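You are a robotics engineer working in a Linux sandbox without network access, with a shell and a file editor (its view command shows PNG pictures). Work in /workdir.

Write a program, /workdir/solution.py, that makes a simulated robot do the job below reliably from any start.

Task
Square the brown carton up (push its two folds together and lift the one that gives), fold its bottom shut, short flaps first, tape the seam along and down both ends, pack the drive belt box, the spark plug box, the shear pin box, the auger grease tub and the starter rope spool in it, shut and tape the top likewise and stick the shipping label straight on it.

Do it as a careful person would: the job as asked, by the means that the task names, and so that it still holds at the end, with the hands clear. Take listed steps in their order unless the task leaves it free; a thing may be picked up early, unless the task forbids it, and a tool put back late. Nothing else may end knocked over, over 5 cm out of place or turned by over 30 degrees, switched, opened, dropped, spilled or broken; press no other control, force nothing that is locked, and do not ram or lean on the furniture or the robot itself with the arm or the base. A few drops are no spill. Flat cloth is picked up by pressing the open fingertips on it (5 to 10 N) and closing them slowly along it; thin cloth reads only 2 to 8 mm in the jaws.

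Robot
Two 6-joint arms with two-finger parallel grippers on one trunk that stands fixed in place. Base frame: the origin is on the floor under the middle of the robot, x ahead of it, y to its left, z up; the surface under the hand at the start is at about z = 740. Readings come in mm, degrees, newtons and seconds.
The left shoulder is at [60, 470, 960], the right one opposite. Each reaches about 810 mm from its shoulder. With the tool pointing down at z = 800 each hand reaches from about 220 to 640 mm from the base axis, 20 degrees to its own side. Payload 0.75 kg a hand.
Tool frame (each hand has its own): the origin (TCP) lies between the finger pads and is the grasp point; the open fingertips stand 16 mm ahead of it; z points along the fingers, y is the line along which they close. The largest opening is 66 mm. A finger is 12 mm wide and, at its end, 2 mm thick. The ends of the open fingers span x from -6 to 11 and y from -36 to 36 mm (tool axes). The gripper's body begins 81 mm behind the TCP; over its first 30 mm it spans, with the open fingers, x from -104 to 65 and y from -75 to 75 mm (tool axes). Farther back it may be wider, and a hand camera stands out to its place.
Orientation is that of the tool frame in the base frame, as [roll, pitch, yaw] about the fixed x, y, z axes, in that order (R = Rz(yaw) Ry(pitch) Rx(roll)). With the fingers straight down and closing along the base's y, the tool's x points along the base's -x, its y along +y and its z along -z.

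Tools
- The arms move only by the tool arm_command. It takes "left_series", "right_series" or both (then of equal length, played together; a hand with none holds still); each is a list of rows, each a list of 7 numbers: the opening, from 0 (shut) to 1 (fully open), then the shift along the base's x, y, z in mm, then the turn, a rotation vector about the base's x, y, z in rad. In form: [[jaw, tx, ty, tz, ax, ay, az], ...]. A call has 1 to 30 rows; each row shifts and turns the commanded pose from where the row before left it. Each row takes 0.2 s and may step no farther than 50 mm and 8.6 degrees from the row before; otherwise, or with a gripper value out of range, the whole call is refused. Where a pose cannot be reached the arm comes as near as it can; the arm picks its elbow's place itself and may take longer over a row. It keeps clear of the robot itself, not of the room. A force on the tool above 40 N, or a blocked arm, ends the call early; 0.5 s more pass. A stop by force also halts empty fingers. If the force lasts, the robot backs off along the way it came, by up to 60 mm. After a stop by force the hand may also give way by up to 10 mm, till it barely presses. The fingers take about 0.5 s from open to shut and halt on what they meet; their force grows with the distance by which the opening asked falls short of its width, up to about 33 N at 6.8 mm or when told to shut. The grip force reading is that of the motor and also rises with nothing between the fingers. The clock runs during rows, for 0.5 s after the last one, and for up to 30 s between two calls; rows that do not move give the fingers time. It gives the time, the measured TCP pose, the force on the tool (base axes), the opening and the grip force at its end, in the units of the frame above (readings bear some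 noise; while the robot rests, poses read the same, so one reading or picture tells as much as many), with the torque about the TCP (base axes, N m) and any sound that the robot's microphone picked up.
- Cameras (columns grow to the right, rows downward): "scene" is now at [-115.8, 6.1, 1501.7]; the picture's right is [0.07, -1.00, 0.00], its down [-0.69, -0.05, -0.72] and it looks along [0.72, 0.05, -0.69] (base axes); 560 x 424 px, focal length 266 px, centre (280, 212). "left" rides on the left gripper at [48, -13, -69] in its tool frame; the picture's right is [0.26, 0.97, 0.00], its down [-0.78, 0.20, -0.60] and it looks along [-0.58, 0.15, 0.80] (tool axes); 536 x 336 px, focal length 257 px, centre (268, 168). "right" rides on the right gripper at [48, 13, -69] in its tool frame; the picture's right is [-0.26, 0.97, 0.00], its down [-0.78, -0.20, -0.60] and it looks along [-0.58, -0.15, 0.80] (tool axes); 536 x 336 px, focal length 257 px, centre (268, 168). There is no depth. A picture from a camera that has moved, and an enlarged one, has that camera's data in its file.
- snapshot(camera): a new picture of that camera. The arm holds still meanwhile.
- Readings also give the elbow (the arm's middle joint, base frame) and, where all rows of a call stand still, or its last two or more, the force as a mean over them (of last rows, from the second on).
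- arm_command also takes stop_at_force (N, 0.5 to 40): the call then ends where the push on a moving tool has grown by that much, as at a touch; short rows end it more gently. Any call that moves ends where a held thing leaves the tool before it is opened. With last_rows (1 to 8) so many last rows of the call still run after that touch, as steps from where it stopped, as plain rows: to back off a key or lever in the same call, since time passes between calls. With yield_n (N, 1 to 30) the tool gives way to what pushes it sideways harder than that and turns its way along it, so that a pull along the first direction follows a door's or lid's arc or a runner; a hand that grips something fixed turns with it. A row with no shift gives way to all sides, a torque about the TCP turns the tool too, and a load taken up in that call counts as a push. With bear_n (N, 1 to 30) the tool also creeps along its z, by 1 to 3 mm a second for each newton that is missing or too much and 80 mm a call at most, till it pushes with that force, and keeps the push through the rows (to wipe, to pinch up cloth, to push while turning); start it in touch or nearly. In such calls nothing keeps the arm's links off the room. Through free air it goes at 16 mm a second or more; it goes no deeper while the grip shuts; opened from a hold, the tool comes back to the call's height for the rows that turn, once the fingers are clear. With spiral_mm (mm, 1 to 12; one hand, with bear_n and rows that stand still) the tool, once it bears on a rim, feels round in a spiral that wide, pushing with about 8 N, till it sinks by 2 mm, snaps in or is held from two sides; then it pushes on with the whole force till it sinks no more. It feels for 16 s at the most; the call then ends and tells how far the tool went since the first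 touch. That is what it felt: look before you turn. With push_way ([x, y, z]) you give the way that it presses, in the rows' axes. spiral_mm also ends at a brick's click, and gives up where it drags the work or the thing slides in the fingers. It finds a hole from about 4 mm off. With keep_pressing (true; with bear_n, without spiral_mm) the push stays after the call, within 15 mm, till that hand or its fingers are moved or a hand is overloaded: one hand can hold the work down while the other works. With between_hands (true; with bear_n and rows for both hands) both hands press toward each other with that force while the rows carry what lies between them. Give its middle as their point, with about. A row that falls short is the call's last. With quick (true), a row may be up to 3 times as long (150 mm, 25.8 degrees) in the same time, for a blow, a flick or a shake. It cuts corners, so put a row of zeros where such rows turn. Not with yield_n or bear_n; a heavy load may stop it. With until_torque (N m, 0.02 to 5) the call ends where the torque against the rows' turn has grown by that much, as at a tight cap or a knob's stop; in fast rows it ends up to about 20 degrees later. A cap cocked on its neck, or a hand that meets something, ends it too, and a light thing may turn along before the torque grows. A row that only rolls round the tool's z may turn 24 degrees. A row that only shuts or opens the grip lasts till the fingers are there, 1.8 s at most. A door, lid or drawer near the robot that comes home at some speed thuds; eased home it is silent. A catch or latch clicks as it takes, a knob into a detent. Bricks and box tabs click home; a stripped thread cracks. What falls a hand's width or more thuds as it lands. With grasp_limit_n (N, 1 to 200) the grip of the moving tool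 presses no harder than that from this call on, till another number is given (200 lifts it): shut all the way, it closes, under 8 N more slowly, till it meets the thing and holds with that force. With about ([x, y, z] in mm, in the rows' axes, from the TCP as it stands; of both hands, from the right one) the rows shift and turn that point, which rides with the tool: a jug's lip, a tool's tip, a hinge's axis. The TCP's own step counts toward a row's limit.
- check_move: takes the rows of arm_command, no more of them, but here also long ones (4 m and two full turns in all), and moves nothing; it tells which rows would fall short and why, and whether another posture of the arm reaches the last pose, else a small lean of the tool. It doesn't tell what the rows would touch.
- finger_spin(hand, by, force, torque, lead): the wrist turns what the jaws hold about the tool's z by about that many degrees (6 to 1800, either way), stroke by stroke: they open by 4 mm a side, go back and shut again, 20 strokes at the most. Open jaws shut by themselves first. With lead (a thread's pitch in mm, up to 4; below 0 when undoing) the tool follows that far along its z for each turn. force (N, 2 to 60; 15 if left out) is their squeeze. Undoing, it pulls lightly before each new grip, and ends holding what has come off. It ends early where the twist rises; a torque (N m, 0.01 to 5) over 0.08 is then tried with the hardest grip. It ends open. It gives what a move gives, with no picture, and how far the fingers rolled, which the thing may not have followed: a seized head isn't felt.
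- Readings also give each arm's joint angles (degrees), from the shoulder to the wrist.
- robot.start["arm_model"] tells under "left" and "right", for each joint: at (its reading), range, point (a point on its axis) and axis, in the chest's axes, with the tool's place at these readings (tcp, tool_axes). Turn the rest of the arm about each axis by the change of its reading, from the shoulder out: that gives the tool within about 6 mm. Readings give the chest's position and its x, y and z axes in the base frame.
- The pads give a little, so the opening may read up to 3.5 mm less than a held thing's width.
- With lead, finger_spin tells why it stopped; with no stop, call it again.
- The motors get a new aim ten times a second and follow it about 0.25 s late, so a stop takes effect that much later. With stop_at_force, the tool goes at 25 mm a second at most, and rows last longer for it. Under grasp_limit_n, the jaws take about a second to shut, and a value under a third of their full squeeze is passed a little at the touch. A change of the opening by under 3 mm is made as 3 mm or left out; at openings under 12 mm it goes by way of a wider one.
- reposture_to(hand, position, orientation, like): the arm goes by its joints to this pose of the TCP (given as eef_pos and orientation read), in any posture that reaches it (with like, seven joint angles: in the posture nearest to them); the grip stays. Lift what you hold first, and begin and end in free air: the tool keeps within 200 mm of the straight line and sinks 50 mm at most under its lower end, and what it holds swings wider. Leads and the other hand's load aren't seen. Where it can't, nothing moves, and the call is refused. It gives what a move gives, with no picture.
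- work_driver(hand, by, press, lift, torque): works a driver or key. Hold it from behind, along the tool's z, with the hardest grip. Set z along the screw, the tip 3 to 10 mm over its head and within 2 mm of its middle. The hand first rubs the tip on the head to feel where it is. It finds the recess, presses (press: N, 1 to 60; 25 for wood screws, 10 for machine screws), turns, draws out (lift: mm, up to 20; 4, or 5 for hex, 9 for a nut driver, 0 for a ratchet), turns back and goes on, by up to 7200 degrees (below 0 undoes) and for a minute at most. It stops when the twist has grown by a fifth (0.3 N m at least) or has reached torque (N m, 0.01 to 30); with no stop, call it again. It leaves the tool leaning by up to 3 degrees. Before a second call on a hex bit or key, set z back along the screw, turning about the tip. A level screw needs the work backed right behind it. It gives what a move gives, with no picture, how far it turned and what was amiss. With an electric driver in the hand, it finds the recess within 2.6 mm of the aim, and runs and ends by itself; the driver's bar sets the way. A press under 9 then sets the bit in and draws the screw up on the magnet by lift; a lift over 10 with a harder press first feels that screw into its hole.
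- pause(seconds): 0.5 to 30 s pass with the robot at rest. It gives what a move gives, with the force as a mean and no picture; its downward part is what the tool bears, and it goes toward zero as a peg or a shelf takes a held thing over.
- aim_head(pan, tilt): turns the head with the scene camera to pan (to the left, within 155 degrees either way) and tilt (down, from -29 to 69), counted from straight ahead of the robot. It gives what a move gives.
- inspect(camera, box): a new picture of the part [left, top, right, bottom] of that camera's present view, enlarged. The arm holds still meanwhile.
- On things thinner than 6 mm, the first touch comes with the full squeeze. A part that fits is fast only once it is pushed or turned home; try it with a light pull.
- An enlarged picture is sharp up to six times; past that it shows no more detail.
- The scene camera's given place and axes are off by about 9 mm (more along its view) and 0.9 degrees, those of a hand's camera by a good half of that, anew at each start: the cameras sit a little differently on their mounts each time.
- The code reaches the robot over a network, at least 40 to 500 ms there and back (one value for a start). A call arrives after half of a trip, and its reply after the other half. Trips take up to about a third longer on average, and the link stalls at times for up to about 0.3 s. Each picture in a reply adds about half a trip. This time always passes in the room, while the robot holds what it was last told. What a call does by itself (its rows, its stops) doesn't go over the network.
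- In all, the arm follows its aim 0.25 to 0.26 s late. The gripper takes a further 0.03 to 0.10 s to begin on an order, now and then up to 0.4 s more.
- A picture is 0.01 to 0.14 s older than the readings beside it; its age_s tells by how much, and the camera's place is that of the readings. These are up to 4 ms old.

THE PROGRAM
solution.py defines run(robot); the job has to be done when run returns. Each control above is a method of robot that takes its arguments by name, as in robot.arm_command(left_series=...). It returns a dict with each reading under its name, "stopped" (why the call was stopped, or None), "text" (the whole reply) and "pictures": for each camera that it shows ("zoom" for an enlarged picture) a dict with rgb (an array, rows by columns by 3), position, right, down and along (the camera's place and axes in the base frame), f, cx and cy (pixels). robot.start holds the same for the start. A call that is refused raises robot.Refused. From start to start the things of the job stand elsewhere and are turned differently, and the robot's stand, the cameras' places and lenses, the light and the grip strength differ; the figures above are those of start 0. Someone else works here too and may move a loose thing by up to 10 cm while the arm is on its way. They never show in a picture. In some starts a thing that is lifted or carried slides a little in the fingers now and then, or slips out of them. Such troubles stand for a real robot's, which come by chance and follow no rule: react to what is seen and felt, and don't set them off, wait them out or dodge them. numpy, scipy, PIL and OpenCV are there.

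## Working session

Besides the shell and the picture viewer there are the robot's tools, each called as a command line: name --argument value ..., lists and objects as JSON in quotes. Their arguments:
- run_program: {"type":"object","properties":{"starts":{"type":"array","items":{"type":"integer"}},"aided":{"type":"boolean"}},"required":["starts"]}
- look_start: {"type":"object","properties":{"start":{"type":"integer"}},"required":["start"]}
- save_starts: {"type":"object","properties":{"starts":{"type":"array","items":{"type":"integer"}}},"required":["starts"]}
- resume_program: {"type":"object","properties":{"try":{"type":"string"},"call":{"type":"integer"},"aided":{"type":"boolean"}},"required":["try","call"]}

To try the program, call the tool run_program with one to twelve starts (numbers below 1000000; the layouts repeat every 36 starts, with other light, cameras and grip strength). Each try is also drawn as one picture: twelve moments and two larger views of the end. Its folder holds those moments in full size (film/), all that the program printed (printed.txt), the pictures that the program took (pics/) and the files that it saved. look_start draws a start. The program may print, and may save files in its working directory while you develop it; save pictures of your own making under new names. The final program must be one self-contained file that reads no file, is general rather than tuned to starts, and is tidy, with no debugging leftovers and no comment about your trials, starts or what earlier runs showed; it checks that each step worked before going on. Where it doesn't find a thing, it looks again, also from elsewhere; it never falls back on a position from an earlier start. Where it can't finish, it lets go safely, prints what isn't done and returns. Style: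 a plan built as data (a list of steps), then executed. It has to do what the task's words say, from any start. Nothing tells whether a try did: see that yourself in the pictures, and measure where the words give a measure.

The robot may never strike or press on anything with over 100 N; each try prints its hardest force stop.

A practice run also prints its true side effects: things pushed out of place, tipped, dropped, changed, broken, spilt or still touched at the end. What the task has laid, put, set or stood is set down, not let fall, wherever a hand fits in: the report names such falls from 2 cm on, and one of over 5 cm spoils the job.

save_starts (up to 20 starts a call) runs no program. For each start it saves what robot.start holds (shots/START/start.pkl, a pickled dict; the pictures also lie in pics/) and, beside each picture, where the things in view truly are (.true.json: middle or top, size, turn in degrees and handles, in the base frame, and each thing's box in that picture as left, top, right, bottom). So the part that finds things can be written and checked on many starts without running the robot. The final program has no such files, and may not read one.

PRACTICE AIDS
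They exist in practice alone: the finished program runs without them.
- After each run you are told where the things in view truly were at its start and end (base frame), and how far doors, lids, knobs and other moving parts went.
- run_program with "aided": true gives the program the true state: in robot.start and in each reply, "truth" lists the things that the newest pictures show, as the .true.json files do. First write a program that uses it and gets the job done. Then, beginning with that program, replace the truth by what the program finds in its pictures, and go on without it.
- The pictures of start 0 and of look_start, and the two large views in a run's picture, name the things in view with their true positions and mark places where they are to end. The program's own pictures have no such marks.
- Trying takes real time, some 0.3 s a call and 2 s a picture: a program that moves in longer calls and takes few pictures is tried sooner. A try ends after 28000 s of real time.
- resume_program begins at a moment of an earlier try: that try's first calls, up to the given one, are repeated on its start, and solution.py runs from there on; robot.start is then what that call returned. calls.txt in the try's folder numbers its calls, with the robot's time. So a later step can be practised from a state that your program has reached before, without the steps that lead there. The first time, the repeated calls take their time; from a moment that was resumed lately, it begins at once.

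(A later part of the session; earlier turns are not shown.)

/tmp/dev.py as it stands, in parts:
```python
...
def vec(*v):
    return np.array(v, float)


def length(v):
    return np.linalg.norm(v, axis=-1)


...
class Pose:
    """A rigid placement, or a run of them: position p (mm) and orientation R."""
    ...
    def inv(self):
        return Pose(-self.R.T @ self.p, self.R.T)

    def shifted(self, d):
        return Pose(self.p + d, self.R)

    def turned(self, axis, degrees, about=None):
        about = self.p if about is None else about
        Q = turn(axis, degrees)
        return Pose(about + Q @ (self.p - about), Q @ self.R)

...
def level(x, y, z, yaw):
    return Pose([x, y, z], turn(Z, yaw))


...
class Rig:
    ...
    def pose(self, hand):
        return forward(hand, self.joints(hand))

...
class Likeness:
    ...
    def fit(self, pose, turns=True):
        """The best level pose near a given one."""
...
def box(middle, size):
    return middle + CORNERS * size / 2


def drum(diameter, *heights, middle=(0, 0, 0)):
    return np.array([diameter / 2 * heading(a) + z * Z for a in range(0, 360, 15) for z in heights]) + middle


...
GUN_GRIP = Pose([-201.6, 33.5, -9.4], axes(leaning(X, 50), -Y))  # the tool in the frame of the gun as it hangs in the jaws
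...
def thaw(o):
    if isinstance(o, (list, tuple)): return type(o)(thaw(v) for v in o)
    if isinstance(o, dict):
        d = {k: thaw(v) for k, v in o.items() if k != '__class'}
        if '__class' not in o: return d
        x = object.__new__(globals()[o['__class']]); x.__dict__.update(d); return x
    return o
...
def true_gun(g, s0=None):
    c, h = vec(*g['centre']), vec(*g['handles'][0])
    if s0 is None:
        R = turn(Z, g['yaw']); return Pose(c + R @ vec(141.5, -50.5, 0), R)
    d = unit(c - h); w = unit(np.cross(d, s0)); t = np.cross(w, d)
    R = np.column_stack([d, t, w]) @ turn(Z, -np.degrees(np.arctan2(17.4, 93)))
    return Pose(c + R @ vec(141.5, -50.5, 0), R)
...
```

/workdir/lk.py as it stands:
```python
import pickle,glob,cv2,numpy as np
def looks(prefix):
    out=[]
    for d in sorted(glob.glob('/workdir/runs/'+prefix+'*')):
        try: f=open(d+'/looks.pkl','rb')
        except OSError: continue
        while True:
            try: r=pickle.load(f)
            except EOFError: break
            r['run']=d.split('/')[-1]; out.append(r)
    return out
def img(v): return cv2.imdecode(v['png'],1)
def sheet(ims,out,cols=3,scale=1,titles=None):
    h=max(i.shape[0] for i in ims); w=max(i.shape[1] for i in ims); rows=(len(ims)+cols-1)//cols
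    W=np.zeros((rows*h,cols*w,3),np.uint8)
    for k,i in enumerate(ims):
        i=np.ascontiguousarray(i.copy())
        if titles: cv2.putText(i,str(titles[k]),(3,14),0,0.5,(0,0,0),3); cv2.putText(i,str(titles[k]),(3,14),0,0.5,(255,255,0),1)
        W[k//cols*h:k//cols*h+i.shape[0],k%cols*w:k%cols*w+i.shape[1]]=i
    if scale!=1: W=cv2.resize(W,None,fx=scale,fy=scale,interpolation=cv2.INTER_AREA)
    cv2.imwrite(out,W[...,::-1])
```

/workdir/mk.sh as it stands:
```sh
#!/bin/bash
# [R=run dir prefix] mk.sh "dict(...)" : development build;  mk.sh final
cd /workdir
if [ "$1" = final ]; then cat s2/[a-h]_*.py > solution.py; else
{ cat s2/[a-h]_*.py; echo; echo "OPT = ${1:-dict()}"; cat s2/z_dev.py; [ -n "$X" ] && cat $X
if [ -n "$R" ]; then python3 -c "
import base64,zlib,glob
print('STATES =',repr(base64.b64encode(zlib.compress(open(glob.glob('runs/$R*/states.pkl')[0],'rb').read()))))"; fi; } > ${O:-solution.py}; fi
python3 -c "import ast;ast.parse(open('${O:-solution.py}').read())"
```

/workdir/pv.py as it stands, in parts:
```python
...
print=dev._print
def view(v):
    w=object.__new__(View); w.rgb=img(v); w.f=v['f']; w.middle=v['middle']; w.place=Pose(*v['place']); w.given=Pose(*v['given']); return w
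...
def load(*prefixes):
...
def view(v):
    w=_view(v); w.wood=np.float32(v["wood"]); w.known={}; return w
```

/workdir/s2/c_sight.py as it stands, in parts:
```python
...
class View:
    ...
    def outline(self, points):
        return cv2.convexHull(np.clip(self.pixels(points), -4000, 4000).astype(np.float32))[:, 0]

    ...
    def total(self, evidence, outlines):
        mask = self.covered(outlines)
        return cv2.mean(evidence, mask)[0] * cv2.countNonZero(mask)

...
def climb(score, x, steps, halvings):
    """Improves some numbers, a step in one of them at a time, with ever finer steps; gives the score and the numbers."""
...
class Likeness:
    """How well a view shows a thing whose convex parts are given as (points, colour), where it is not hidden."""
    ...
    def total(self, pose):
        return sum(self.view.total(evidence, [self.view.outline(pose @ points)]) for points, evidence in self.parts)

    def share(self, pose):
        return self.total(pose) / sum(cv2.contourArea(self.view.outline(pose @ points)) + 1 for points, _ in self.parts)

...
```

View /tmp/a.png

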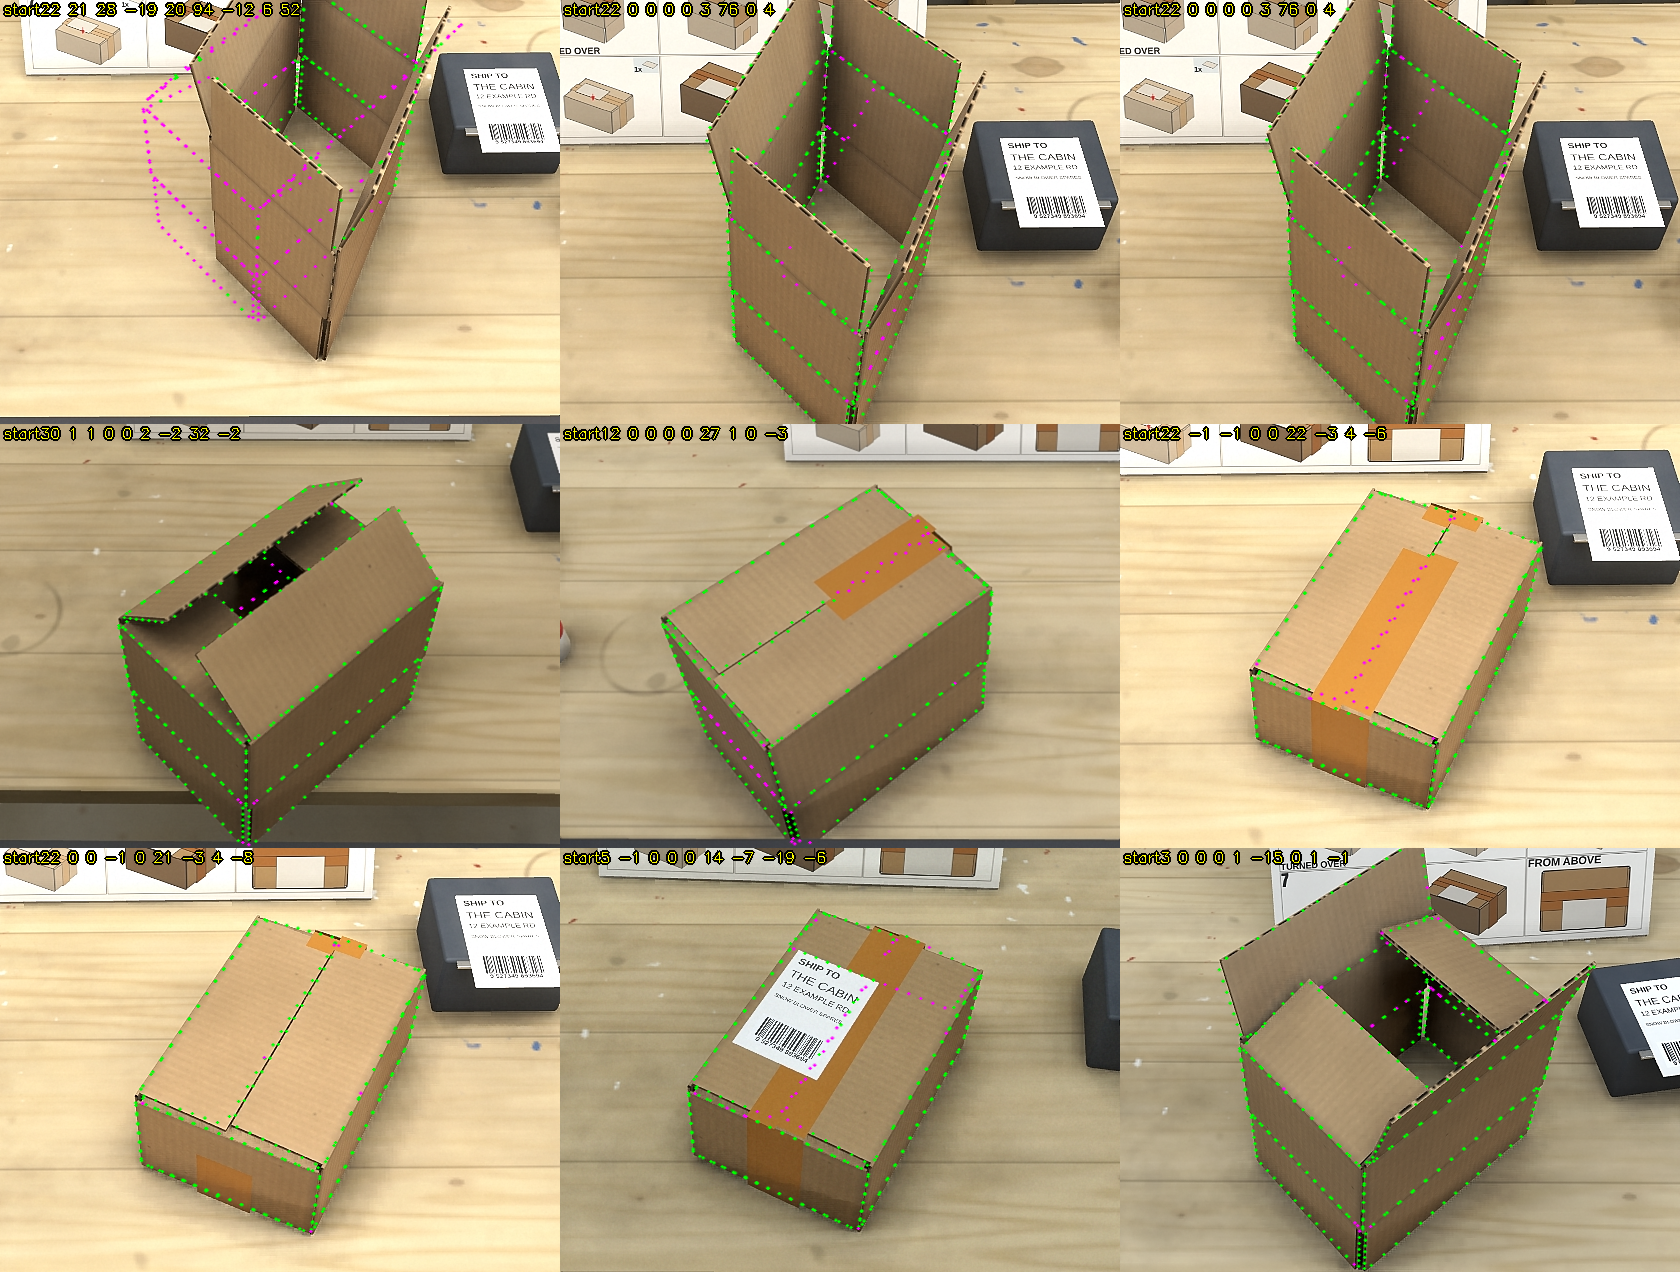

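```bash
cd /workdir && cat > /tmp/l.py <<'E'
from pv import *
L=load('079','082','083')
R=[r for r in L if r['kind']=='find_carton' and r['run']=='079_start3' and 'short bottom flaps down' in r['tag']]
print([thaw(r['after']['carton']).flaps for r in R])
from collections import Counter
print(Counter((r['kind'],r['tag'],len(r['views'])) for r in L if r['run'].startswith('083')))
ims=[];T=[]
for run in ('082_start5','082_start22'):
  for r in L:
    if r['run']==run and (r['kind'] in('find_gun','find_gun_in_hand') or r['kind']=='has_moved' and r['args'][0][1]=='Gun'):
        for v in r['views']: ims.append(img(v)); T.append(r['kind']+' '+v['cam'])
sheet(ims[:6]+ims[12:18],'/tmp/a.png',4,0.85,T[:6]+T[12:18])
E
python3 /tmp/l.py
```

```text
[array([ 78. , -14.1,  70.2, -14.4])]
Counter({('peek', 'tape the bottom to the other end', 1): 15, ('peek', 'tape the bottom from one end', 1): 10, ('find_gun_in_hand', 'tape the bottom from one end', 2): 1, ('has_moved', 'tape the bottom from one end', 1): 1, ('find_carton', 'tape the bottom from one end', 1): 1, ('find_tape', 'tape the bottom from one end', 1): 1, ('has_moved', 'slide the carton into reach to finish taping its bottom', 1): 1, ('find_carton', 'slide the carton into reach to finish taping its bottom', 1): 1, ('find_gun_in_hand', 'tape the bottom to the other end', 2): 1, ('has_moved', 'tape the bottom to the other end', 1): 1, ('find_carton', 'tape the bottom to the other end', 1): 1, ('find_tape', 'tape the bottom to the other end', 1): 1})
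```

View /tmp/a.png

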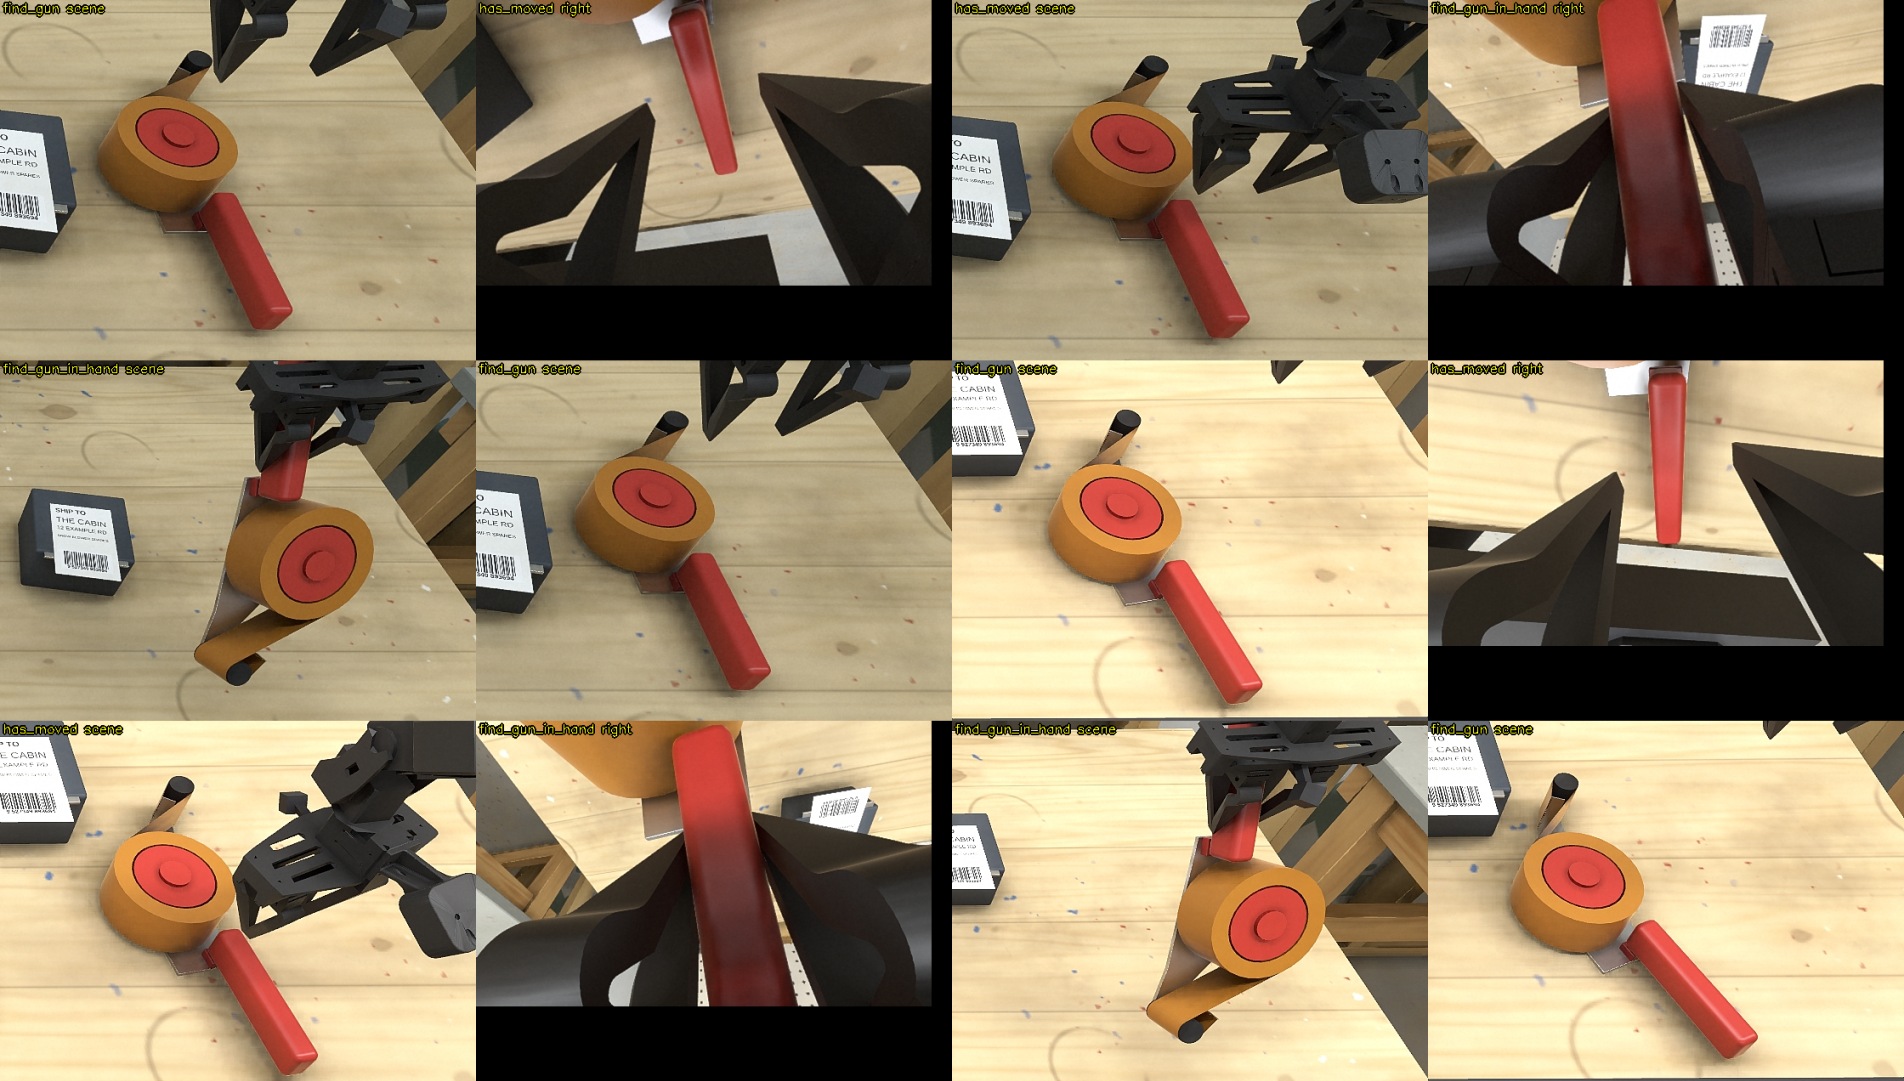

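```bash
cd /workdir && cat > /tmp/g.py <<'E'
from pv import *
np.set_printoptions(precision=1)
L=load('079','082')
OFF={'082_start5':(-0.6,1.7),'079_start18':(-2.5,0.1),'079_start12':(2.6,2.4),'079_start22':(-2.5,1.6),'082_start12':(1.9,2.3),'082_start22':(-2.3,1.6),'079_start3':(-4.7,3.8),'082_start30':(2.3,0.5)}
D=[]
for r in L:
    if r['kind']=='find_gun':
        D.append((view(r['views'][0]),true_gun(r['T']['red tape gun']),r['run']))
def parts(g):
    return [(drum(g[0],g[3],middle=(g[1],g[2],0)),'red'),(box(vec(g[4],g[5],g[6]),vec(*g[7:10])),'red'),(drum(g[10],g[13],middle=(g[11],g[12],0)),'dark')]
g=vec(76,-105.5,59.5,28,-234,33.5,0,120,22,32,24,0,0,28)
poses=[p for _,p,_ in D]
for it in range(3):
    S=[Likeness(w,parts(g)).fit(p) for (w,_,_),p in zip(D,poses)]
    E=np.array([[*(p.inv()@s.pose).p[:2],(p.inv()@s.pose).yaw,s.share*100] for (w,p,_),s in zip(D,S)])
    print(E.mean(0),E.std(0))
    corr=level(*E.mean(0)[:2],0,E.mean(0)[2]).inv()
    poses=[s.pose@corr for s in S]
    g=climb(lambda g:sum(Likeness(w,parts(g)).total(p) for (w,_,_),p in zip(D,poses)),g,np.array([2,2,2,0,2,2,0,2,2,2,2,2,2,0.]),2)[1]; print(g)
for (w,p,run),s in zip(D,S): print(run,(s.pose@(-200*X)-p@(-200*X))[:2]-OFF[run],(s.pose@(-200*X)-p@(-200*X))[:2],round(s.pose.yaw-p.yaw,1))
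ims=[]
for (w,p,run),s in list(zip(D,S))[::2]:
    im=w.rgb.copy()
    for pts,_ in parts(g)+[(drum(108,-25,25,middle=(-105.5,59.5,0)),0)]: cv2.polylines(im,[np.int32(8*w.outline(s.pose@pts))],True,(0,255,255),1,cv2.LINE_AA,3)
    ims.append(im)
sheet(ims,'/tmp/a.png',3)
E
python3 /tmp/g.py
```

```text
[ 1.2  3.3  0.1 79.2] [1.9 1.3 0.3 1.5]
[  73.  -106.5   63.5   28.  -228.    34.     0.   127.5   16.    32.    24.    -2.     4.    28. ]
[ 0.  -0.  -0.  95.8] [1.8 1.3 0.3 1.5]
[  73.  -106.5   63.5   28.  -228.    34.     0.   127.5   17.    31.    24.    -2.5    4.    28. ]
[-0.   0.  -0.  95.6] [1.7 1.3 0.3 1.4]
[  73.  -106.5   63.5   28.  -228.    34.     0.   127.5   17.    31.    24.    -2.5    4.    28. ]
082_start12 [ 1.9 -2.6] [ 3.8 -0.3] -0.1
082_start12 [ 1.3 -2.2] [3.2 0.1] -0.1
082_start22 [ 1.3 -0.8] [-1.   0.8] -0.1
082_start22 [ 1.9 -0.1] [-0.4  1.5] -0.1
082_start22 [ 1.9 -0.1] [-0.4  1.5] -0.1
082_start22 [ 3.  -1.3] [0.7 0.3] 0.9
082_start30 [-3.6 -0.7] [-1.3 -0.2] -0.1
082_start30 [-3.6 -0.7] [-1.3 -0.2] -0.1
082_start5 [-0.7 -1.7] [-1.3  0. ] -0.1
082_start5 [-0.7 -2.2] [-1.3 -0.5] -0.1
082_start5 [-0.7 -2.2] [-1.3 -0.5] -0.1
082_start5 [-0.7 -2.7] [-1.3 -1. ] -0.1
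```

View /tmp/a.png

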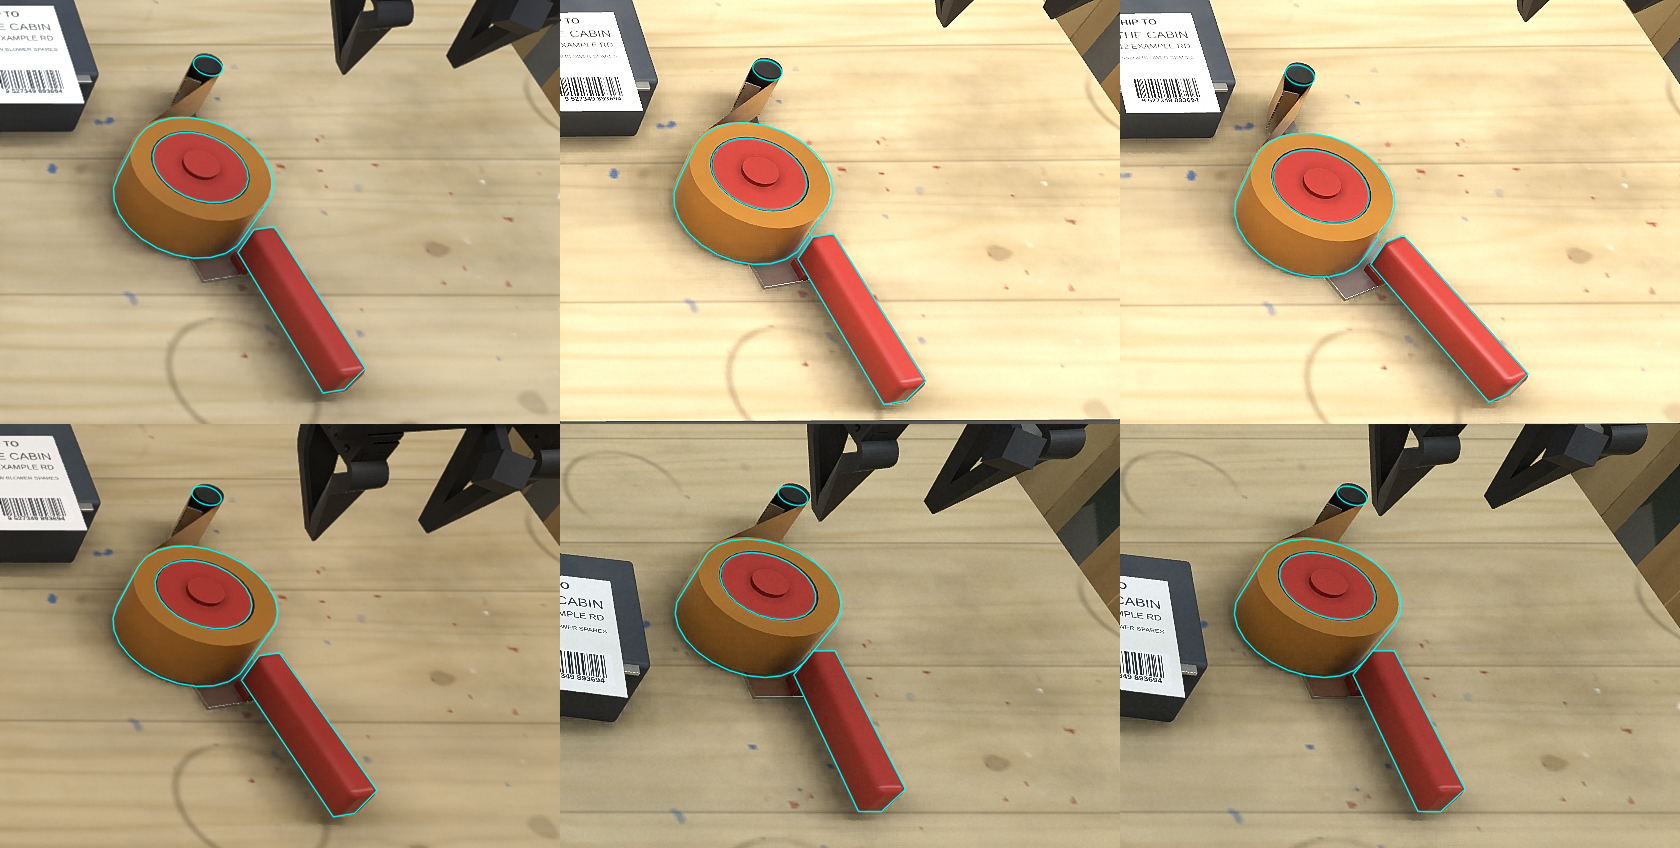

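```bash
cd /workdir && cat > /tmp/g2.py <<'E'
from pv import *
np.set_printoptions(precision=1)
L=load('082','083')
HZ=float(sys.argv[1]); HY=float(sys.argv[2]); HX=float(sys.argv[3])
P=[(drum(73,HZ,middle=(-105.5+HX,59.5+HY,0)),'red'),(drum(24,HZ,middle=(HX,HY,0)),'dark')]
ims=[];T=[]
for r in L:
    if r['kind'] not in('peek','find_gun_in_hand'): continue
    v=r['views'][-1]; w=view(v); rig=object.__new__(Rig0); rig.reply=r['reply']; rig.arms=thaw(r['arms']); tool=rig.pose('right')
    t=v['truth'].get('red tape gun')
    if not t: continue
    G=true_gun(t,-tool.R[:,1])
    K=Likeness(w,P); px=w.f/length(tool.p-w.place.p)
    def at(x): return tool@(level(0,0,0,x[3])@Pose(vec(x[0],0,x[1]))@GUN_GRIP.turned(Y,x[2])).inv() if 0 else tool@GUN_GRIP.turned(Y,x[2]).turned(Z,x[3]).shifted(vec(x[0],0,x[1])).inv()
    def score(x): return K.total(at(x))/px**2-2*(x[0]**2+x[1]**2)-8*x[3]**2
    x=max(([0,0,a,0] for a in range(-30,31,3)),key=score)
    x=climb(score,x,np.array([3,3,2,1.]),3)[1]
    Rm=thaw(r['before']['carton']).rim.R
    print(r['run'],r['kind'],r['args'],x,'err rim',(at(x).p-G.p)@Rm,'nominal',(at(0*x).p-G.p)@Rm,'share %.2f'%K.share(at(x)))
    im=w.rgb.copy()
    for pts,_ in P: cv2.polylines(im,[np.int32(8*w.outline(at(x)@pts))],True,(0,255,255),1,cv2.LINE_AA,3)
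    ims.append(im); T.append(str(r['args']))
sheet(ims[6:][::2],'/tmp/a.png',4,0.85,T[6:][::2])
E
python3 /tmp/g2.py 24 1.5 1
```

```text
082_start12 find_gun_in_hand [] [-6.   0.4  6.  -0.5] err rim [-3.7 -3.  -1.2] nominal [-14.5 -19.8  -9.8] share 0.93
082_start22 find_gun_in_hand [] [-2.2  1.5 -1.8  0.1] err rim [ 2.4 -2.8  1.3] nominal [5.1 1.4 7.6] share 0.94
082_start22 find_gun_in_hand [] [-3.4  2.2 -2.   0.5] err rim [ 1.7 -2.6  0.4] nominal [4.1 3.1 8.4] share 0.94
082_start30 find_gun_in_hand [] [-2.2  3.8 -0.2 -0.4] err rim [ 3.1 -0.9  1.3] nominal [5.7 0.1 6. ] share 0.88
082_start5 find_gun_in_hand [] [-3.   1.1  0.5  0. ] err rim [ 2.1 -1.3  1.2] nominal [ 0.8 -3.1  3.2] share 0.94
082_start5 find_gun_in_hand [] [-4.9  1.5 -3.   0.5] err rim [ 5.8 -0.1  4.1] nominal [ 9.   6.7 15. ] share 0.93
083_start12 find_gun_in_hand [] [-6.4  0.8  6.  -0.5] err rim [-3.3 -2.4 -0.9] nominal [-14.1 -19.2  -9. ] share 0.93
083_start12 peek [] [-4.5  0.   6.  -0.5] err rim [-2.7 -4.2 -0.4] nominal [ -6.2 -25.3   3.9] share 0.74
083_start12 peek [] [-4.5  0.   6.5 -0.9] err rim [-1.5 -2.8  1. ] nominal [ -3.8 -25.6   6.8] share 0.59
083_start12 peek [] [-5.2  1.5  8.   0. ] err rim [2.9 2.  8.1] nominal [ -0.5 -24.8  11.8] share 0.74
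083_start12 peek [] [-4.5  0.8  8.  -0.1] err rim [2.5 1.8 8.4] nominal [ -0.6 -25.7  12.1] share 0.77
083_start12 peek [] [-4.1  0.   8.   0.9] err rim [ 6.9  5.7 10. ] nominal [  2.1 -22.5  11.1] share 0.76
083_start12 peek [] [-6.   1.5  6.   1.2] err rim [-3.4 -4.6 -2.3] nominal [-10.7 -24.1  -1.1] share 0.82
083_start12 peek [] [-6.  -0.8  4.   1.2] err rim [-4.  -5.  -3.3] nominal [-10.4 -19.6  -0.1] share 0.80
083_start12 peek [] [-5.6  0.8  5.   2.2] err rim [-1.8 -2.5 -1.3] nominal [-11.2 -19.1   0.4] share 0.80
083_start12 peek [] [-5.2 -0.4  3.   0.4] err rim [-0.3 -2.4  0. ] nominal [ -3.6 -13.    4.7] share 0.77
083_start12 peek [] [-6.  0.  3.  0.] err rim [-0.9 -1.  -0.8] nominal [ -4.5 -11.1   4.6] share 0.76
083_start12 find_gun_in_hand [] [-6.   0.8  3.   0.5] err rim [ 0.1 -2.1  3.9] nominal [-10.2  -6.5   2.1] share 0.88
083_start12 peek [] [-2.2 -1.1 -2.2  1. ] err rim [ 1.9 -1.9  7.5] nominal [-1.6  5.1  9.2] share 0.31
083_start12 peek [] [-2.2 -1.5 -2.   0.8] err rim [-1.4  0.2  6.8] nominal [-4.   5.9  8.6] share 0.35
083_start12 peek [] [  0.   0. -18.   0.] err rim [ -1.3 -59.3  17.2] nominal [-2.3  3.1  8.1] share -5.47
083_start12 peek [] [  0.   0. -15.   0.] err rim [  4.8 -48.9  12.8] nominal [1.  3.4 7.8] share -27.28
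083_start12 peek [] [  0.4   0.4 -16.    0. ] err rim [ 10.8 -54.    9.5] nominal [4.9 2.  4.7] share 0.04
083_start12 peek [] [  0.4   0.  -16.2   0. ] err rim [  8.9 -54.8  11.9] nominal [4.3 1.6 5.5] share 0.23
083_start12 peek [] [-0.8  0.  -0.5 -0.2] err rim [2.9 1.5 5.5] nominal [4.1 3.3 5.4] share 0.17
083_start12 peek [] [-2.2 -0.4 -0.8 -0.4] err rim [1.1 0.1 4.9] nominal [3.9 2.5 5. ] share 0.70
083_start12 peek [] [-0.4 -1.5 -0.5  2. ] err rim [-2.4 -1.2 12.3] nominal [-6.9 -0.7 17.8] share 0.62
083_start12 peek [] [ 0.4 -2.2 -0.2  1.8] err rim [-5.4  2.  15.8] nominal [-9.9  0.9 20.3] share 0.53
083_start12 peek [] [-1.1  0.   0.8  1.9] err rim [-5.9  2.  14.8] nominal [-9.7 -0.4 20.3] share 0.41
083_start12 peek [] [-0.8 -3.  -1.   2. ] err rim [-8.1 -1.6 14.3] nominal [-12.9  -1.   19.5] share 0.26
083_start12 peek [] [-0.4 -1.5 -3.   0.2] err rim [-16.3 -10.5  15.1] nominal [-16.9  -1.4  15.7] share 0.01
083_start12 peek [] [  0.4   0.8 -17.5  -0.2] err rim [-14.9 -61.   21.5] nominal [-18.7   0.4  12.8] share 1.21
083_start12 peek [] [  0.   -0.8 -19.2   0.2] err rim [-13.  -63.   20.6] nominal [-17.6   2.9  11.1] share -6.26
```

View /tmp/a.png

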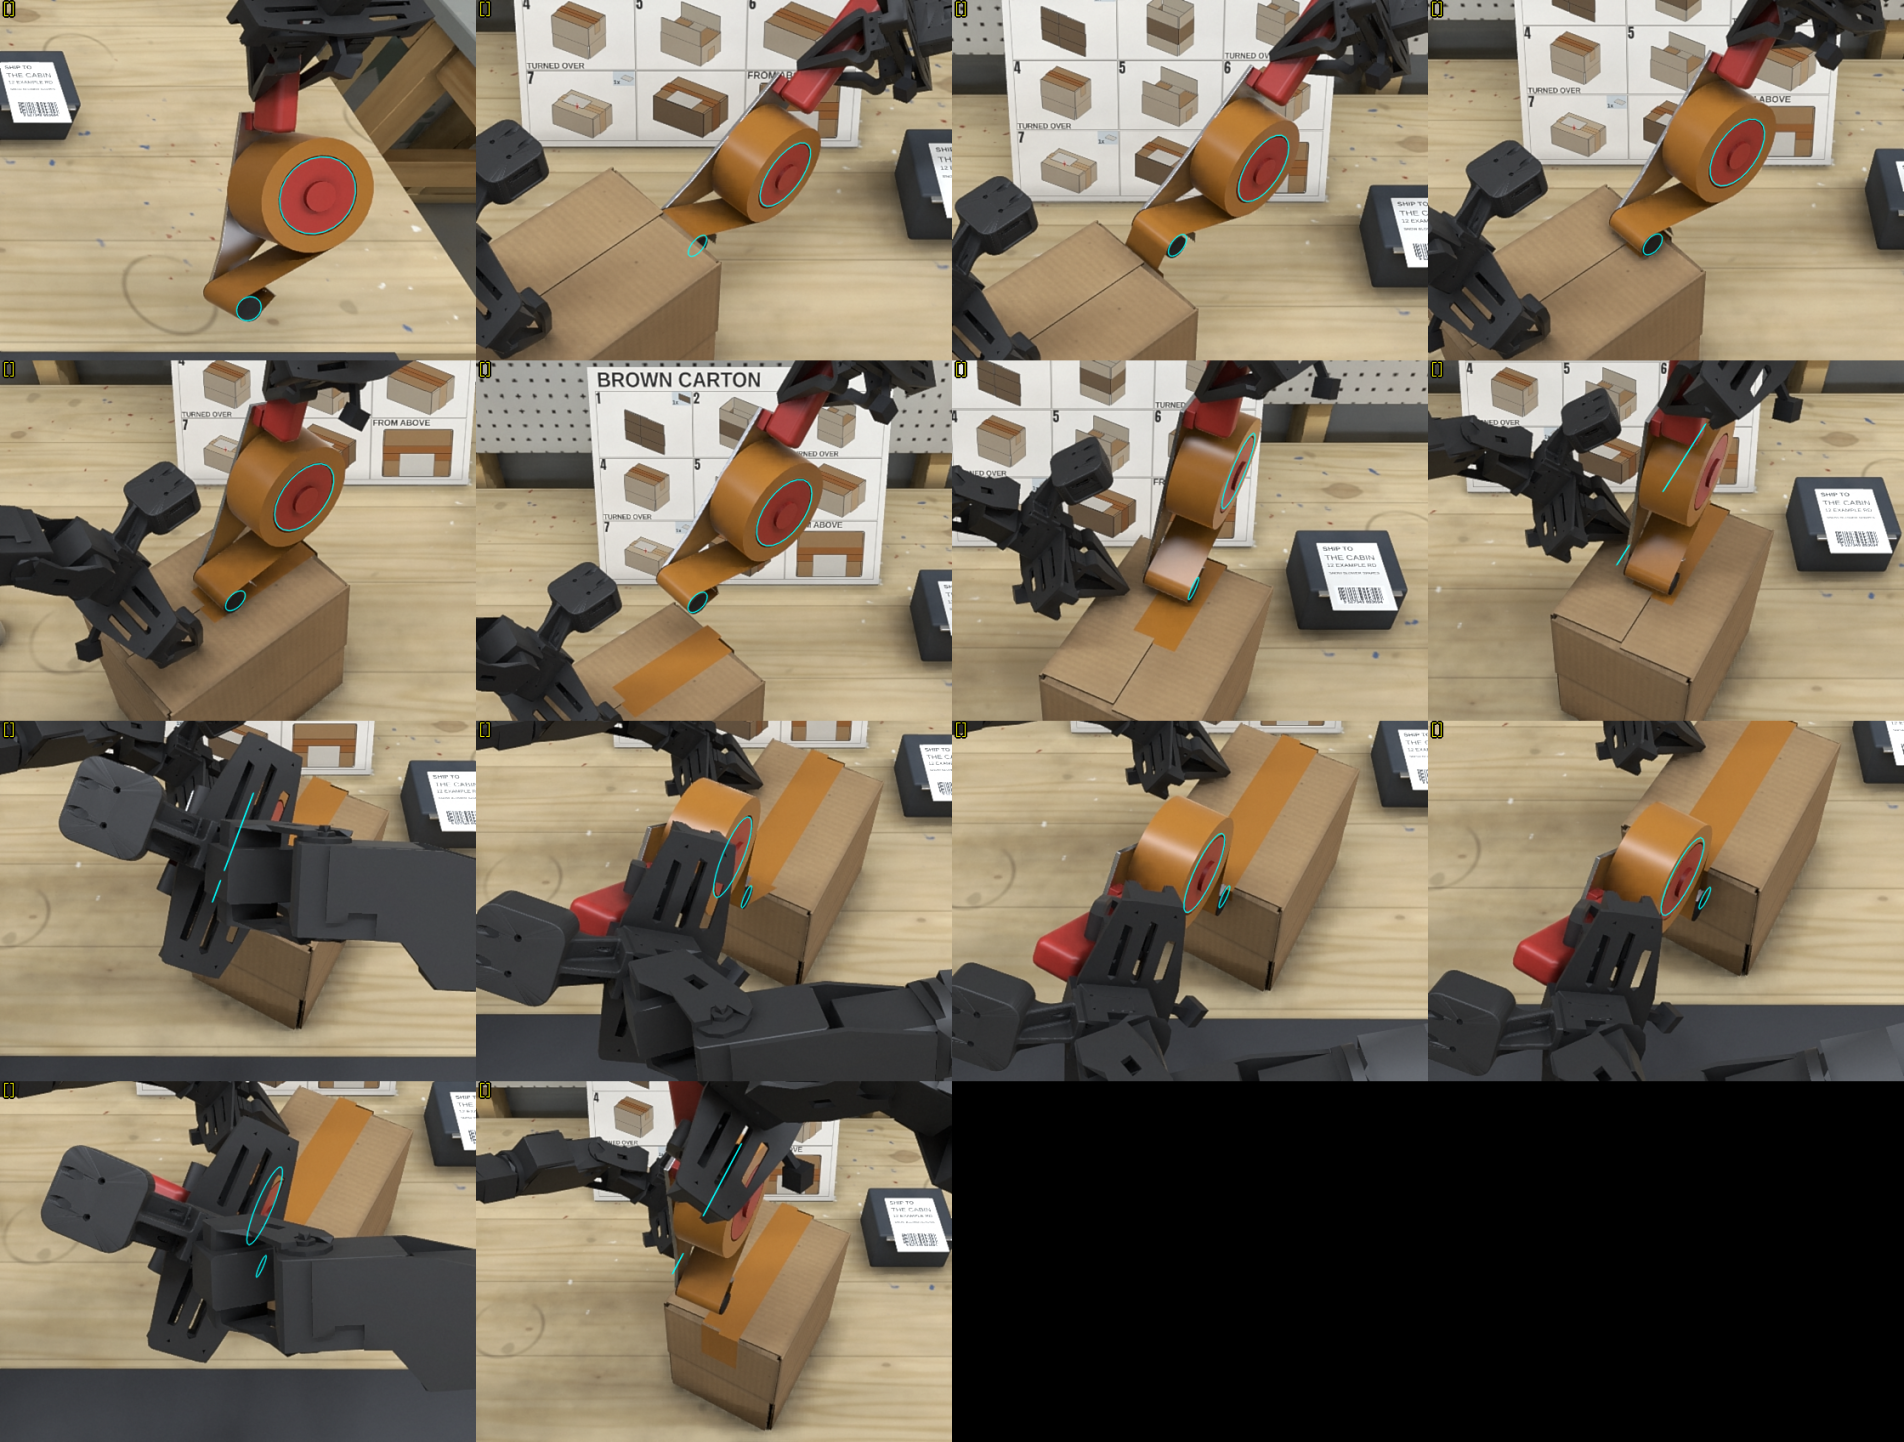

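```bash
cd /workdir && sed -i "s/^P=\[(drum(73/COLOURS['warm']=lambda l,rg,gb: rg>0.17\nP=[(drum(108,-24,24,middle=(-105.5+HX,59.5+HY,0)),'warm'),(drum(73/; s/range(-30,31,3)/range(-15,16,3)/" /tmp/g2.py && python3 /tmp/g2.py 24 1.5 1 | cut -c1-130; python3 /tmp/g2.py 25 0 0 | cut -c1-130 | head -20
```

```text
082_start12 find_gun_in_hand [] [-6.4  0.8  6.  -0.5] err rim [-3.7 -3.  -1.7] nominal [-14.5 -19.8  -9.8] share 0.95
082_start22 find_gun_in_hand [] [-2.2  0.4 -2.5  0.1] err rim [ 1.7 -3.8  0.4] nominal [5.1 1.4 7.6] share 0.96
082_start22 find_gun_in_hand [] [-3.4  0.8 -2.8  0.5] err rim [ 1.1 -3.3 -0.3] nominal [4.1 3.1 8.4] share 0.96
082_start30 find_gun_in_hand [] [-0.8  0.  -1.   0.8] err rim [ 6.1 -3.6  3.6] nominal [5.7 0.1 6. ] share 0.93
082_start5 find_gun_in_hand [] [-3.   0.4  0.   0.2] err rim [ 2.3 -2.6  0.7] nominal [ 0.8 -3.1  3.2] share 0.96
082_start5 find_gun_in_hand [] [-4.9  1.5 -2.8  1. ] err rim [ 7.6 -0.8  4.8] nominal [ 9.   6.7 15. ] share 0.95
083_start12 find_gun_in_hand [] [-6.  -0.4  6.5  0.4] err rim [ 0.2 -3.1  1.8] nominal [-14.1 -19.2  -9. ] share 0.94
083_start12 peek [] [-7.1  0.   6.   0. ] err rim [ 0.2 -4.3 -0.2] nominal [ -6.2 -25.3   3.9] share 0.93
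083_start12 peek [] [-7.5  0.   6.  -0.9] err rim [ 1.  -4.6 -0.8] nominal [ -3.8 -25.6   6.8] share 0.90
083_start12 peek [] [-7.1  0.   8.   1.5] err rim [ 6.6  3.8 12.1] nominal [ -0.5 -24.8  11.8] share 0.91
083_start12 peek [] [-6.8  0.4  8.   0.9] err rim [ 6.1  2.2 10.1] nominal [ -0.6 -25.7  12.1] share 0.92
083_start12 peek [] [-5.6  1.5  8.   0.4] err rim [6.6 4.2 7.5] nominal [  2.1 -22.5  11.1] share 0.91
083_start12 peek [] [-7.1  0.   5.   1.5] err rim [-2.1 -6.8 -2.8] nominal [-10.7 -24.1  -1.1] share 0.93
083_start12 peek [] [-8.2  0.   3.5  1.4] err rim [-2.7 -7.6 -5.1] nominal [-10.4 -19.6  -0.1] share 0.94
083_start12 peek [] [-6.   1.5  5.   2.8] err rim [-0.1 -3.3 -0.8] nominal [-11.2 -19.1   0.4] share 0.92
083_start12 peek [] [-6.   0.   3.   1.5] err rim [ 3.5 -2.8  1.4] nominal [ -3.6 -13.    4.7] share 0.90
083_start12 peek [] [-6.   0.4  3.5  1.4] err rim [2.8 0.6 2.7] nominal [ -4.5 -11.1   4.6] share 0.89
083_start12 find_gun_in_hand [] [-6.4  0.8  3.   0.9] err rim [ 0.9 -3.2  3.8] nominal [-10.2  -6.5   2.1] share 0.93
083_start12 peek [] [-5.6  0.8 -2.   2.9] err rim [ 8.7 -3.   5.5] nominal [-1.6  5.1  9.2] share 0.86
083_start12 peek [] [-3.8 -2.2 -3.   3.5] err rim [ 8.4 -2.6  7.1] nominal [-4.   5.9  8.6] share 0.87
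083_start12 peek [] [-10.5   0.   -1.8   4.4] err rim [12.9 -3.5 -0.8] nominal [-2.3  3.1  8.1] share 0.79
083_start12 peek [] [  0.4   4.5 -16.5  -1. ] err rim [  2.8 -58.5  16.4] nominal [1.  3.4 7.8] share -0.05
083_start12 peek [] [ -0.8  -1.5 -16.    0.2] err rim [ 10.6 -52.5   7.8] nominal [4.9 2.  4.7] share -0.30
083_start12 peek [] [ -1.5  -0.8 -16.5   1.2] err rim [ 11.8 -55.3   8.5] nominal [4.3 1.6 5.5] share -0.31
083_start12 peek [] [-1.1  0.8  0.   0. ] err rim [3.3 2.5 4.7] nominal [4.1 3.3 5.4] share 0.20
083_start12 peek [] [-2.2 -0.8 -0.5 -0.6] err rim [0.5 1.4 5.5] nominal [3.9 2.5 5. ] share 0.75
083_start12 peek [] [0.8 0.  3.  1. ] err rim [-3.1  9.7 15.6] nominal [-6.9 -0.7 17.8] share 0.51
083_start12 peek [] [0.8 0.  4.5 0.2] err rim [-7.2 16.6 20. ] nominal [-9.9  0.9 20.3] share 0.51
083_start12 peek [] [-0.4  0.   3.5  0.5] err rim [-7.6 11.8 18.8] nominal [-9.7 -0.4 20.3] share 0.55
083_start12 peek [] [1.5 0.4 5.5 0.5] err rim [-9.5 17.8 19.7] nominal [-12.9  -1.   19.5] share 0.27
083_start12 peek [] [-1.5  0.8 10.5 -0.8] err rim [-18.1  34.9  18.6] nominal [-16.9  -1.4  15.7] share -0.14
083_start12 peek [] [  0.    1.5 -18.   -0.9] err rim [-16.9 -63.6  22.5] nominal [-18.7   0.4  12.8] share -0.30
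083_start12 peek [] [-6.  -0.8 -1.5  5.5] err rim [ 0.2 -1.7  2.4] nominal [-17.6   2.9  11.1] share 0.13
082_start12 find_gun_in_hand [] [-6.4 -0.4  7.   0.2] err rim [ 0.4 -2.2  1.8] nominal [-14.5 -19.8  -9.8] share 0.93
082_start22 find_gun_in_hand [] [-1.5  0.  -0.8  1.2] err rim [ 7.6 -2.6  5.4] nominal [5.1 1.4 7.6] share 0.94
082_start22 find_gun_in_hand [] [-3.   0.  -2.2  0.8] err rim [ 2.9 -2.5  1.6] nominal [4.1 3.1 8.4] share 0.95
082_start30 find_gun_in_hand [] [-2.6  3.4  0.  -0.2] err rim [ 4.2 -0.2  1.8] nominal [5.7 0.1 6. ] share 0.94
082_start5 find_gun_in_hand [] [-4.5  1.1  0.  -0.8] err rim [-0.3  0.  -1.5] nominal [ 0.8 -3.1  3.2] share 0.96
082_start5 find_gun_in_hand [] [-4.9  0.  -3.   1. ] err rim [ 7.9 -0.4  5.1] nominal [ 9.   6.7 15. ] share 0.94
083_start12 find_gun_in_hand [] [-6.8  0.   7.8  0.8] err rim [ 3.3 -1.3  4.3] nominal [-14.1 -19.2  -9. ] share 0.93
083_start12 peek [] [-8.2  0.   6.  -0.1] err rim [ 1.  -4.3 -1.2] nominal [ -6.2 -25.3   3.9] share 0.93
083_start12 peek [] [-8.2  0.   6.5 -1. ] err rim [ 1.4 -2.8 -1.6] nominal [ -3.8 -25.6   6.8] share 0.90
083_start12 peek [] [-8.6  0.   8.   1.4] err rim [ 7.7  3.8 10.8] nominal [ -0.5 -24.8  11.8] share 0.91
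083_start12 peek [] [-8.2  0.   8.   0.8] err rim [7.  2.6 8.7] nominal [ -0.6 -25.7  12.1] share 0.92
083_start12 peek [] [-6.   0.8  8.   0.8] err rim [7.8 5.  8.2] nominal [  2.1 -22.5  11.1] share 0.91
083_start12 peek [] [-7.9  1.5  6.   1.5] err rim [-1.6 -4.7 -3.2] nominal [-10.7 -24.1  -1.1] share 0.93
083_start12 peek [] [-8.2  0.   3.5  0.8] err rim [-4.7 -7.6 -6.4] nominal [-10.4 -19.6  -0.1] share 0.93
083_start12 peek [] [-6.  -0.8  4.   2.4] err rim [-1.3 -4.6 -1.6] nominal [-11.2 -19.1   0.4] share 0.92
083_start12 peek [] [-6.4  0.   3.   1. ] err rim [ 2.1 -2.8  0.1] nominal [ -3.6 -13.    4.7] share 0.90
083_start12 peek [] [-6.8  0.   3.   1. ] err rim [ 2.2 -0.9  1.1] nominal [ -4.5 -11.1   4.6] share 0.89
083_start12 find_gun_in_hand [] [-6.8  0.   3.   0.8] err rim [ 1.4 -2.3  3.9] nominal [-10.2  -6.5   2.1] share 0.93
083_start12 peek [] [-6.   0.  -2.5  2.5] err rim [ 7.4 -4.1  4.9] nominal [-1.6  5.1  9.2] share 0.88
083_start12 peek [] [-4.5 -1.1 -2.5  3. ] err rim [ 6.6 -2.   6. ] nominal [-4.   5.9  8.6] share 0.87
```

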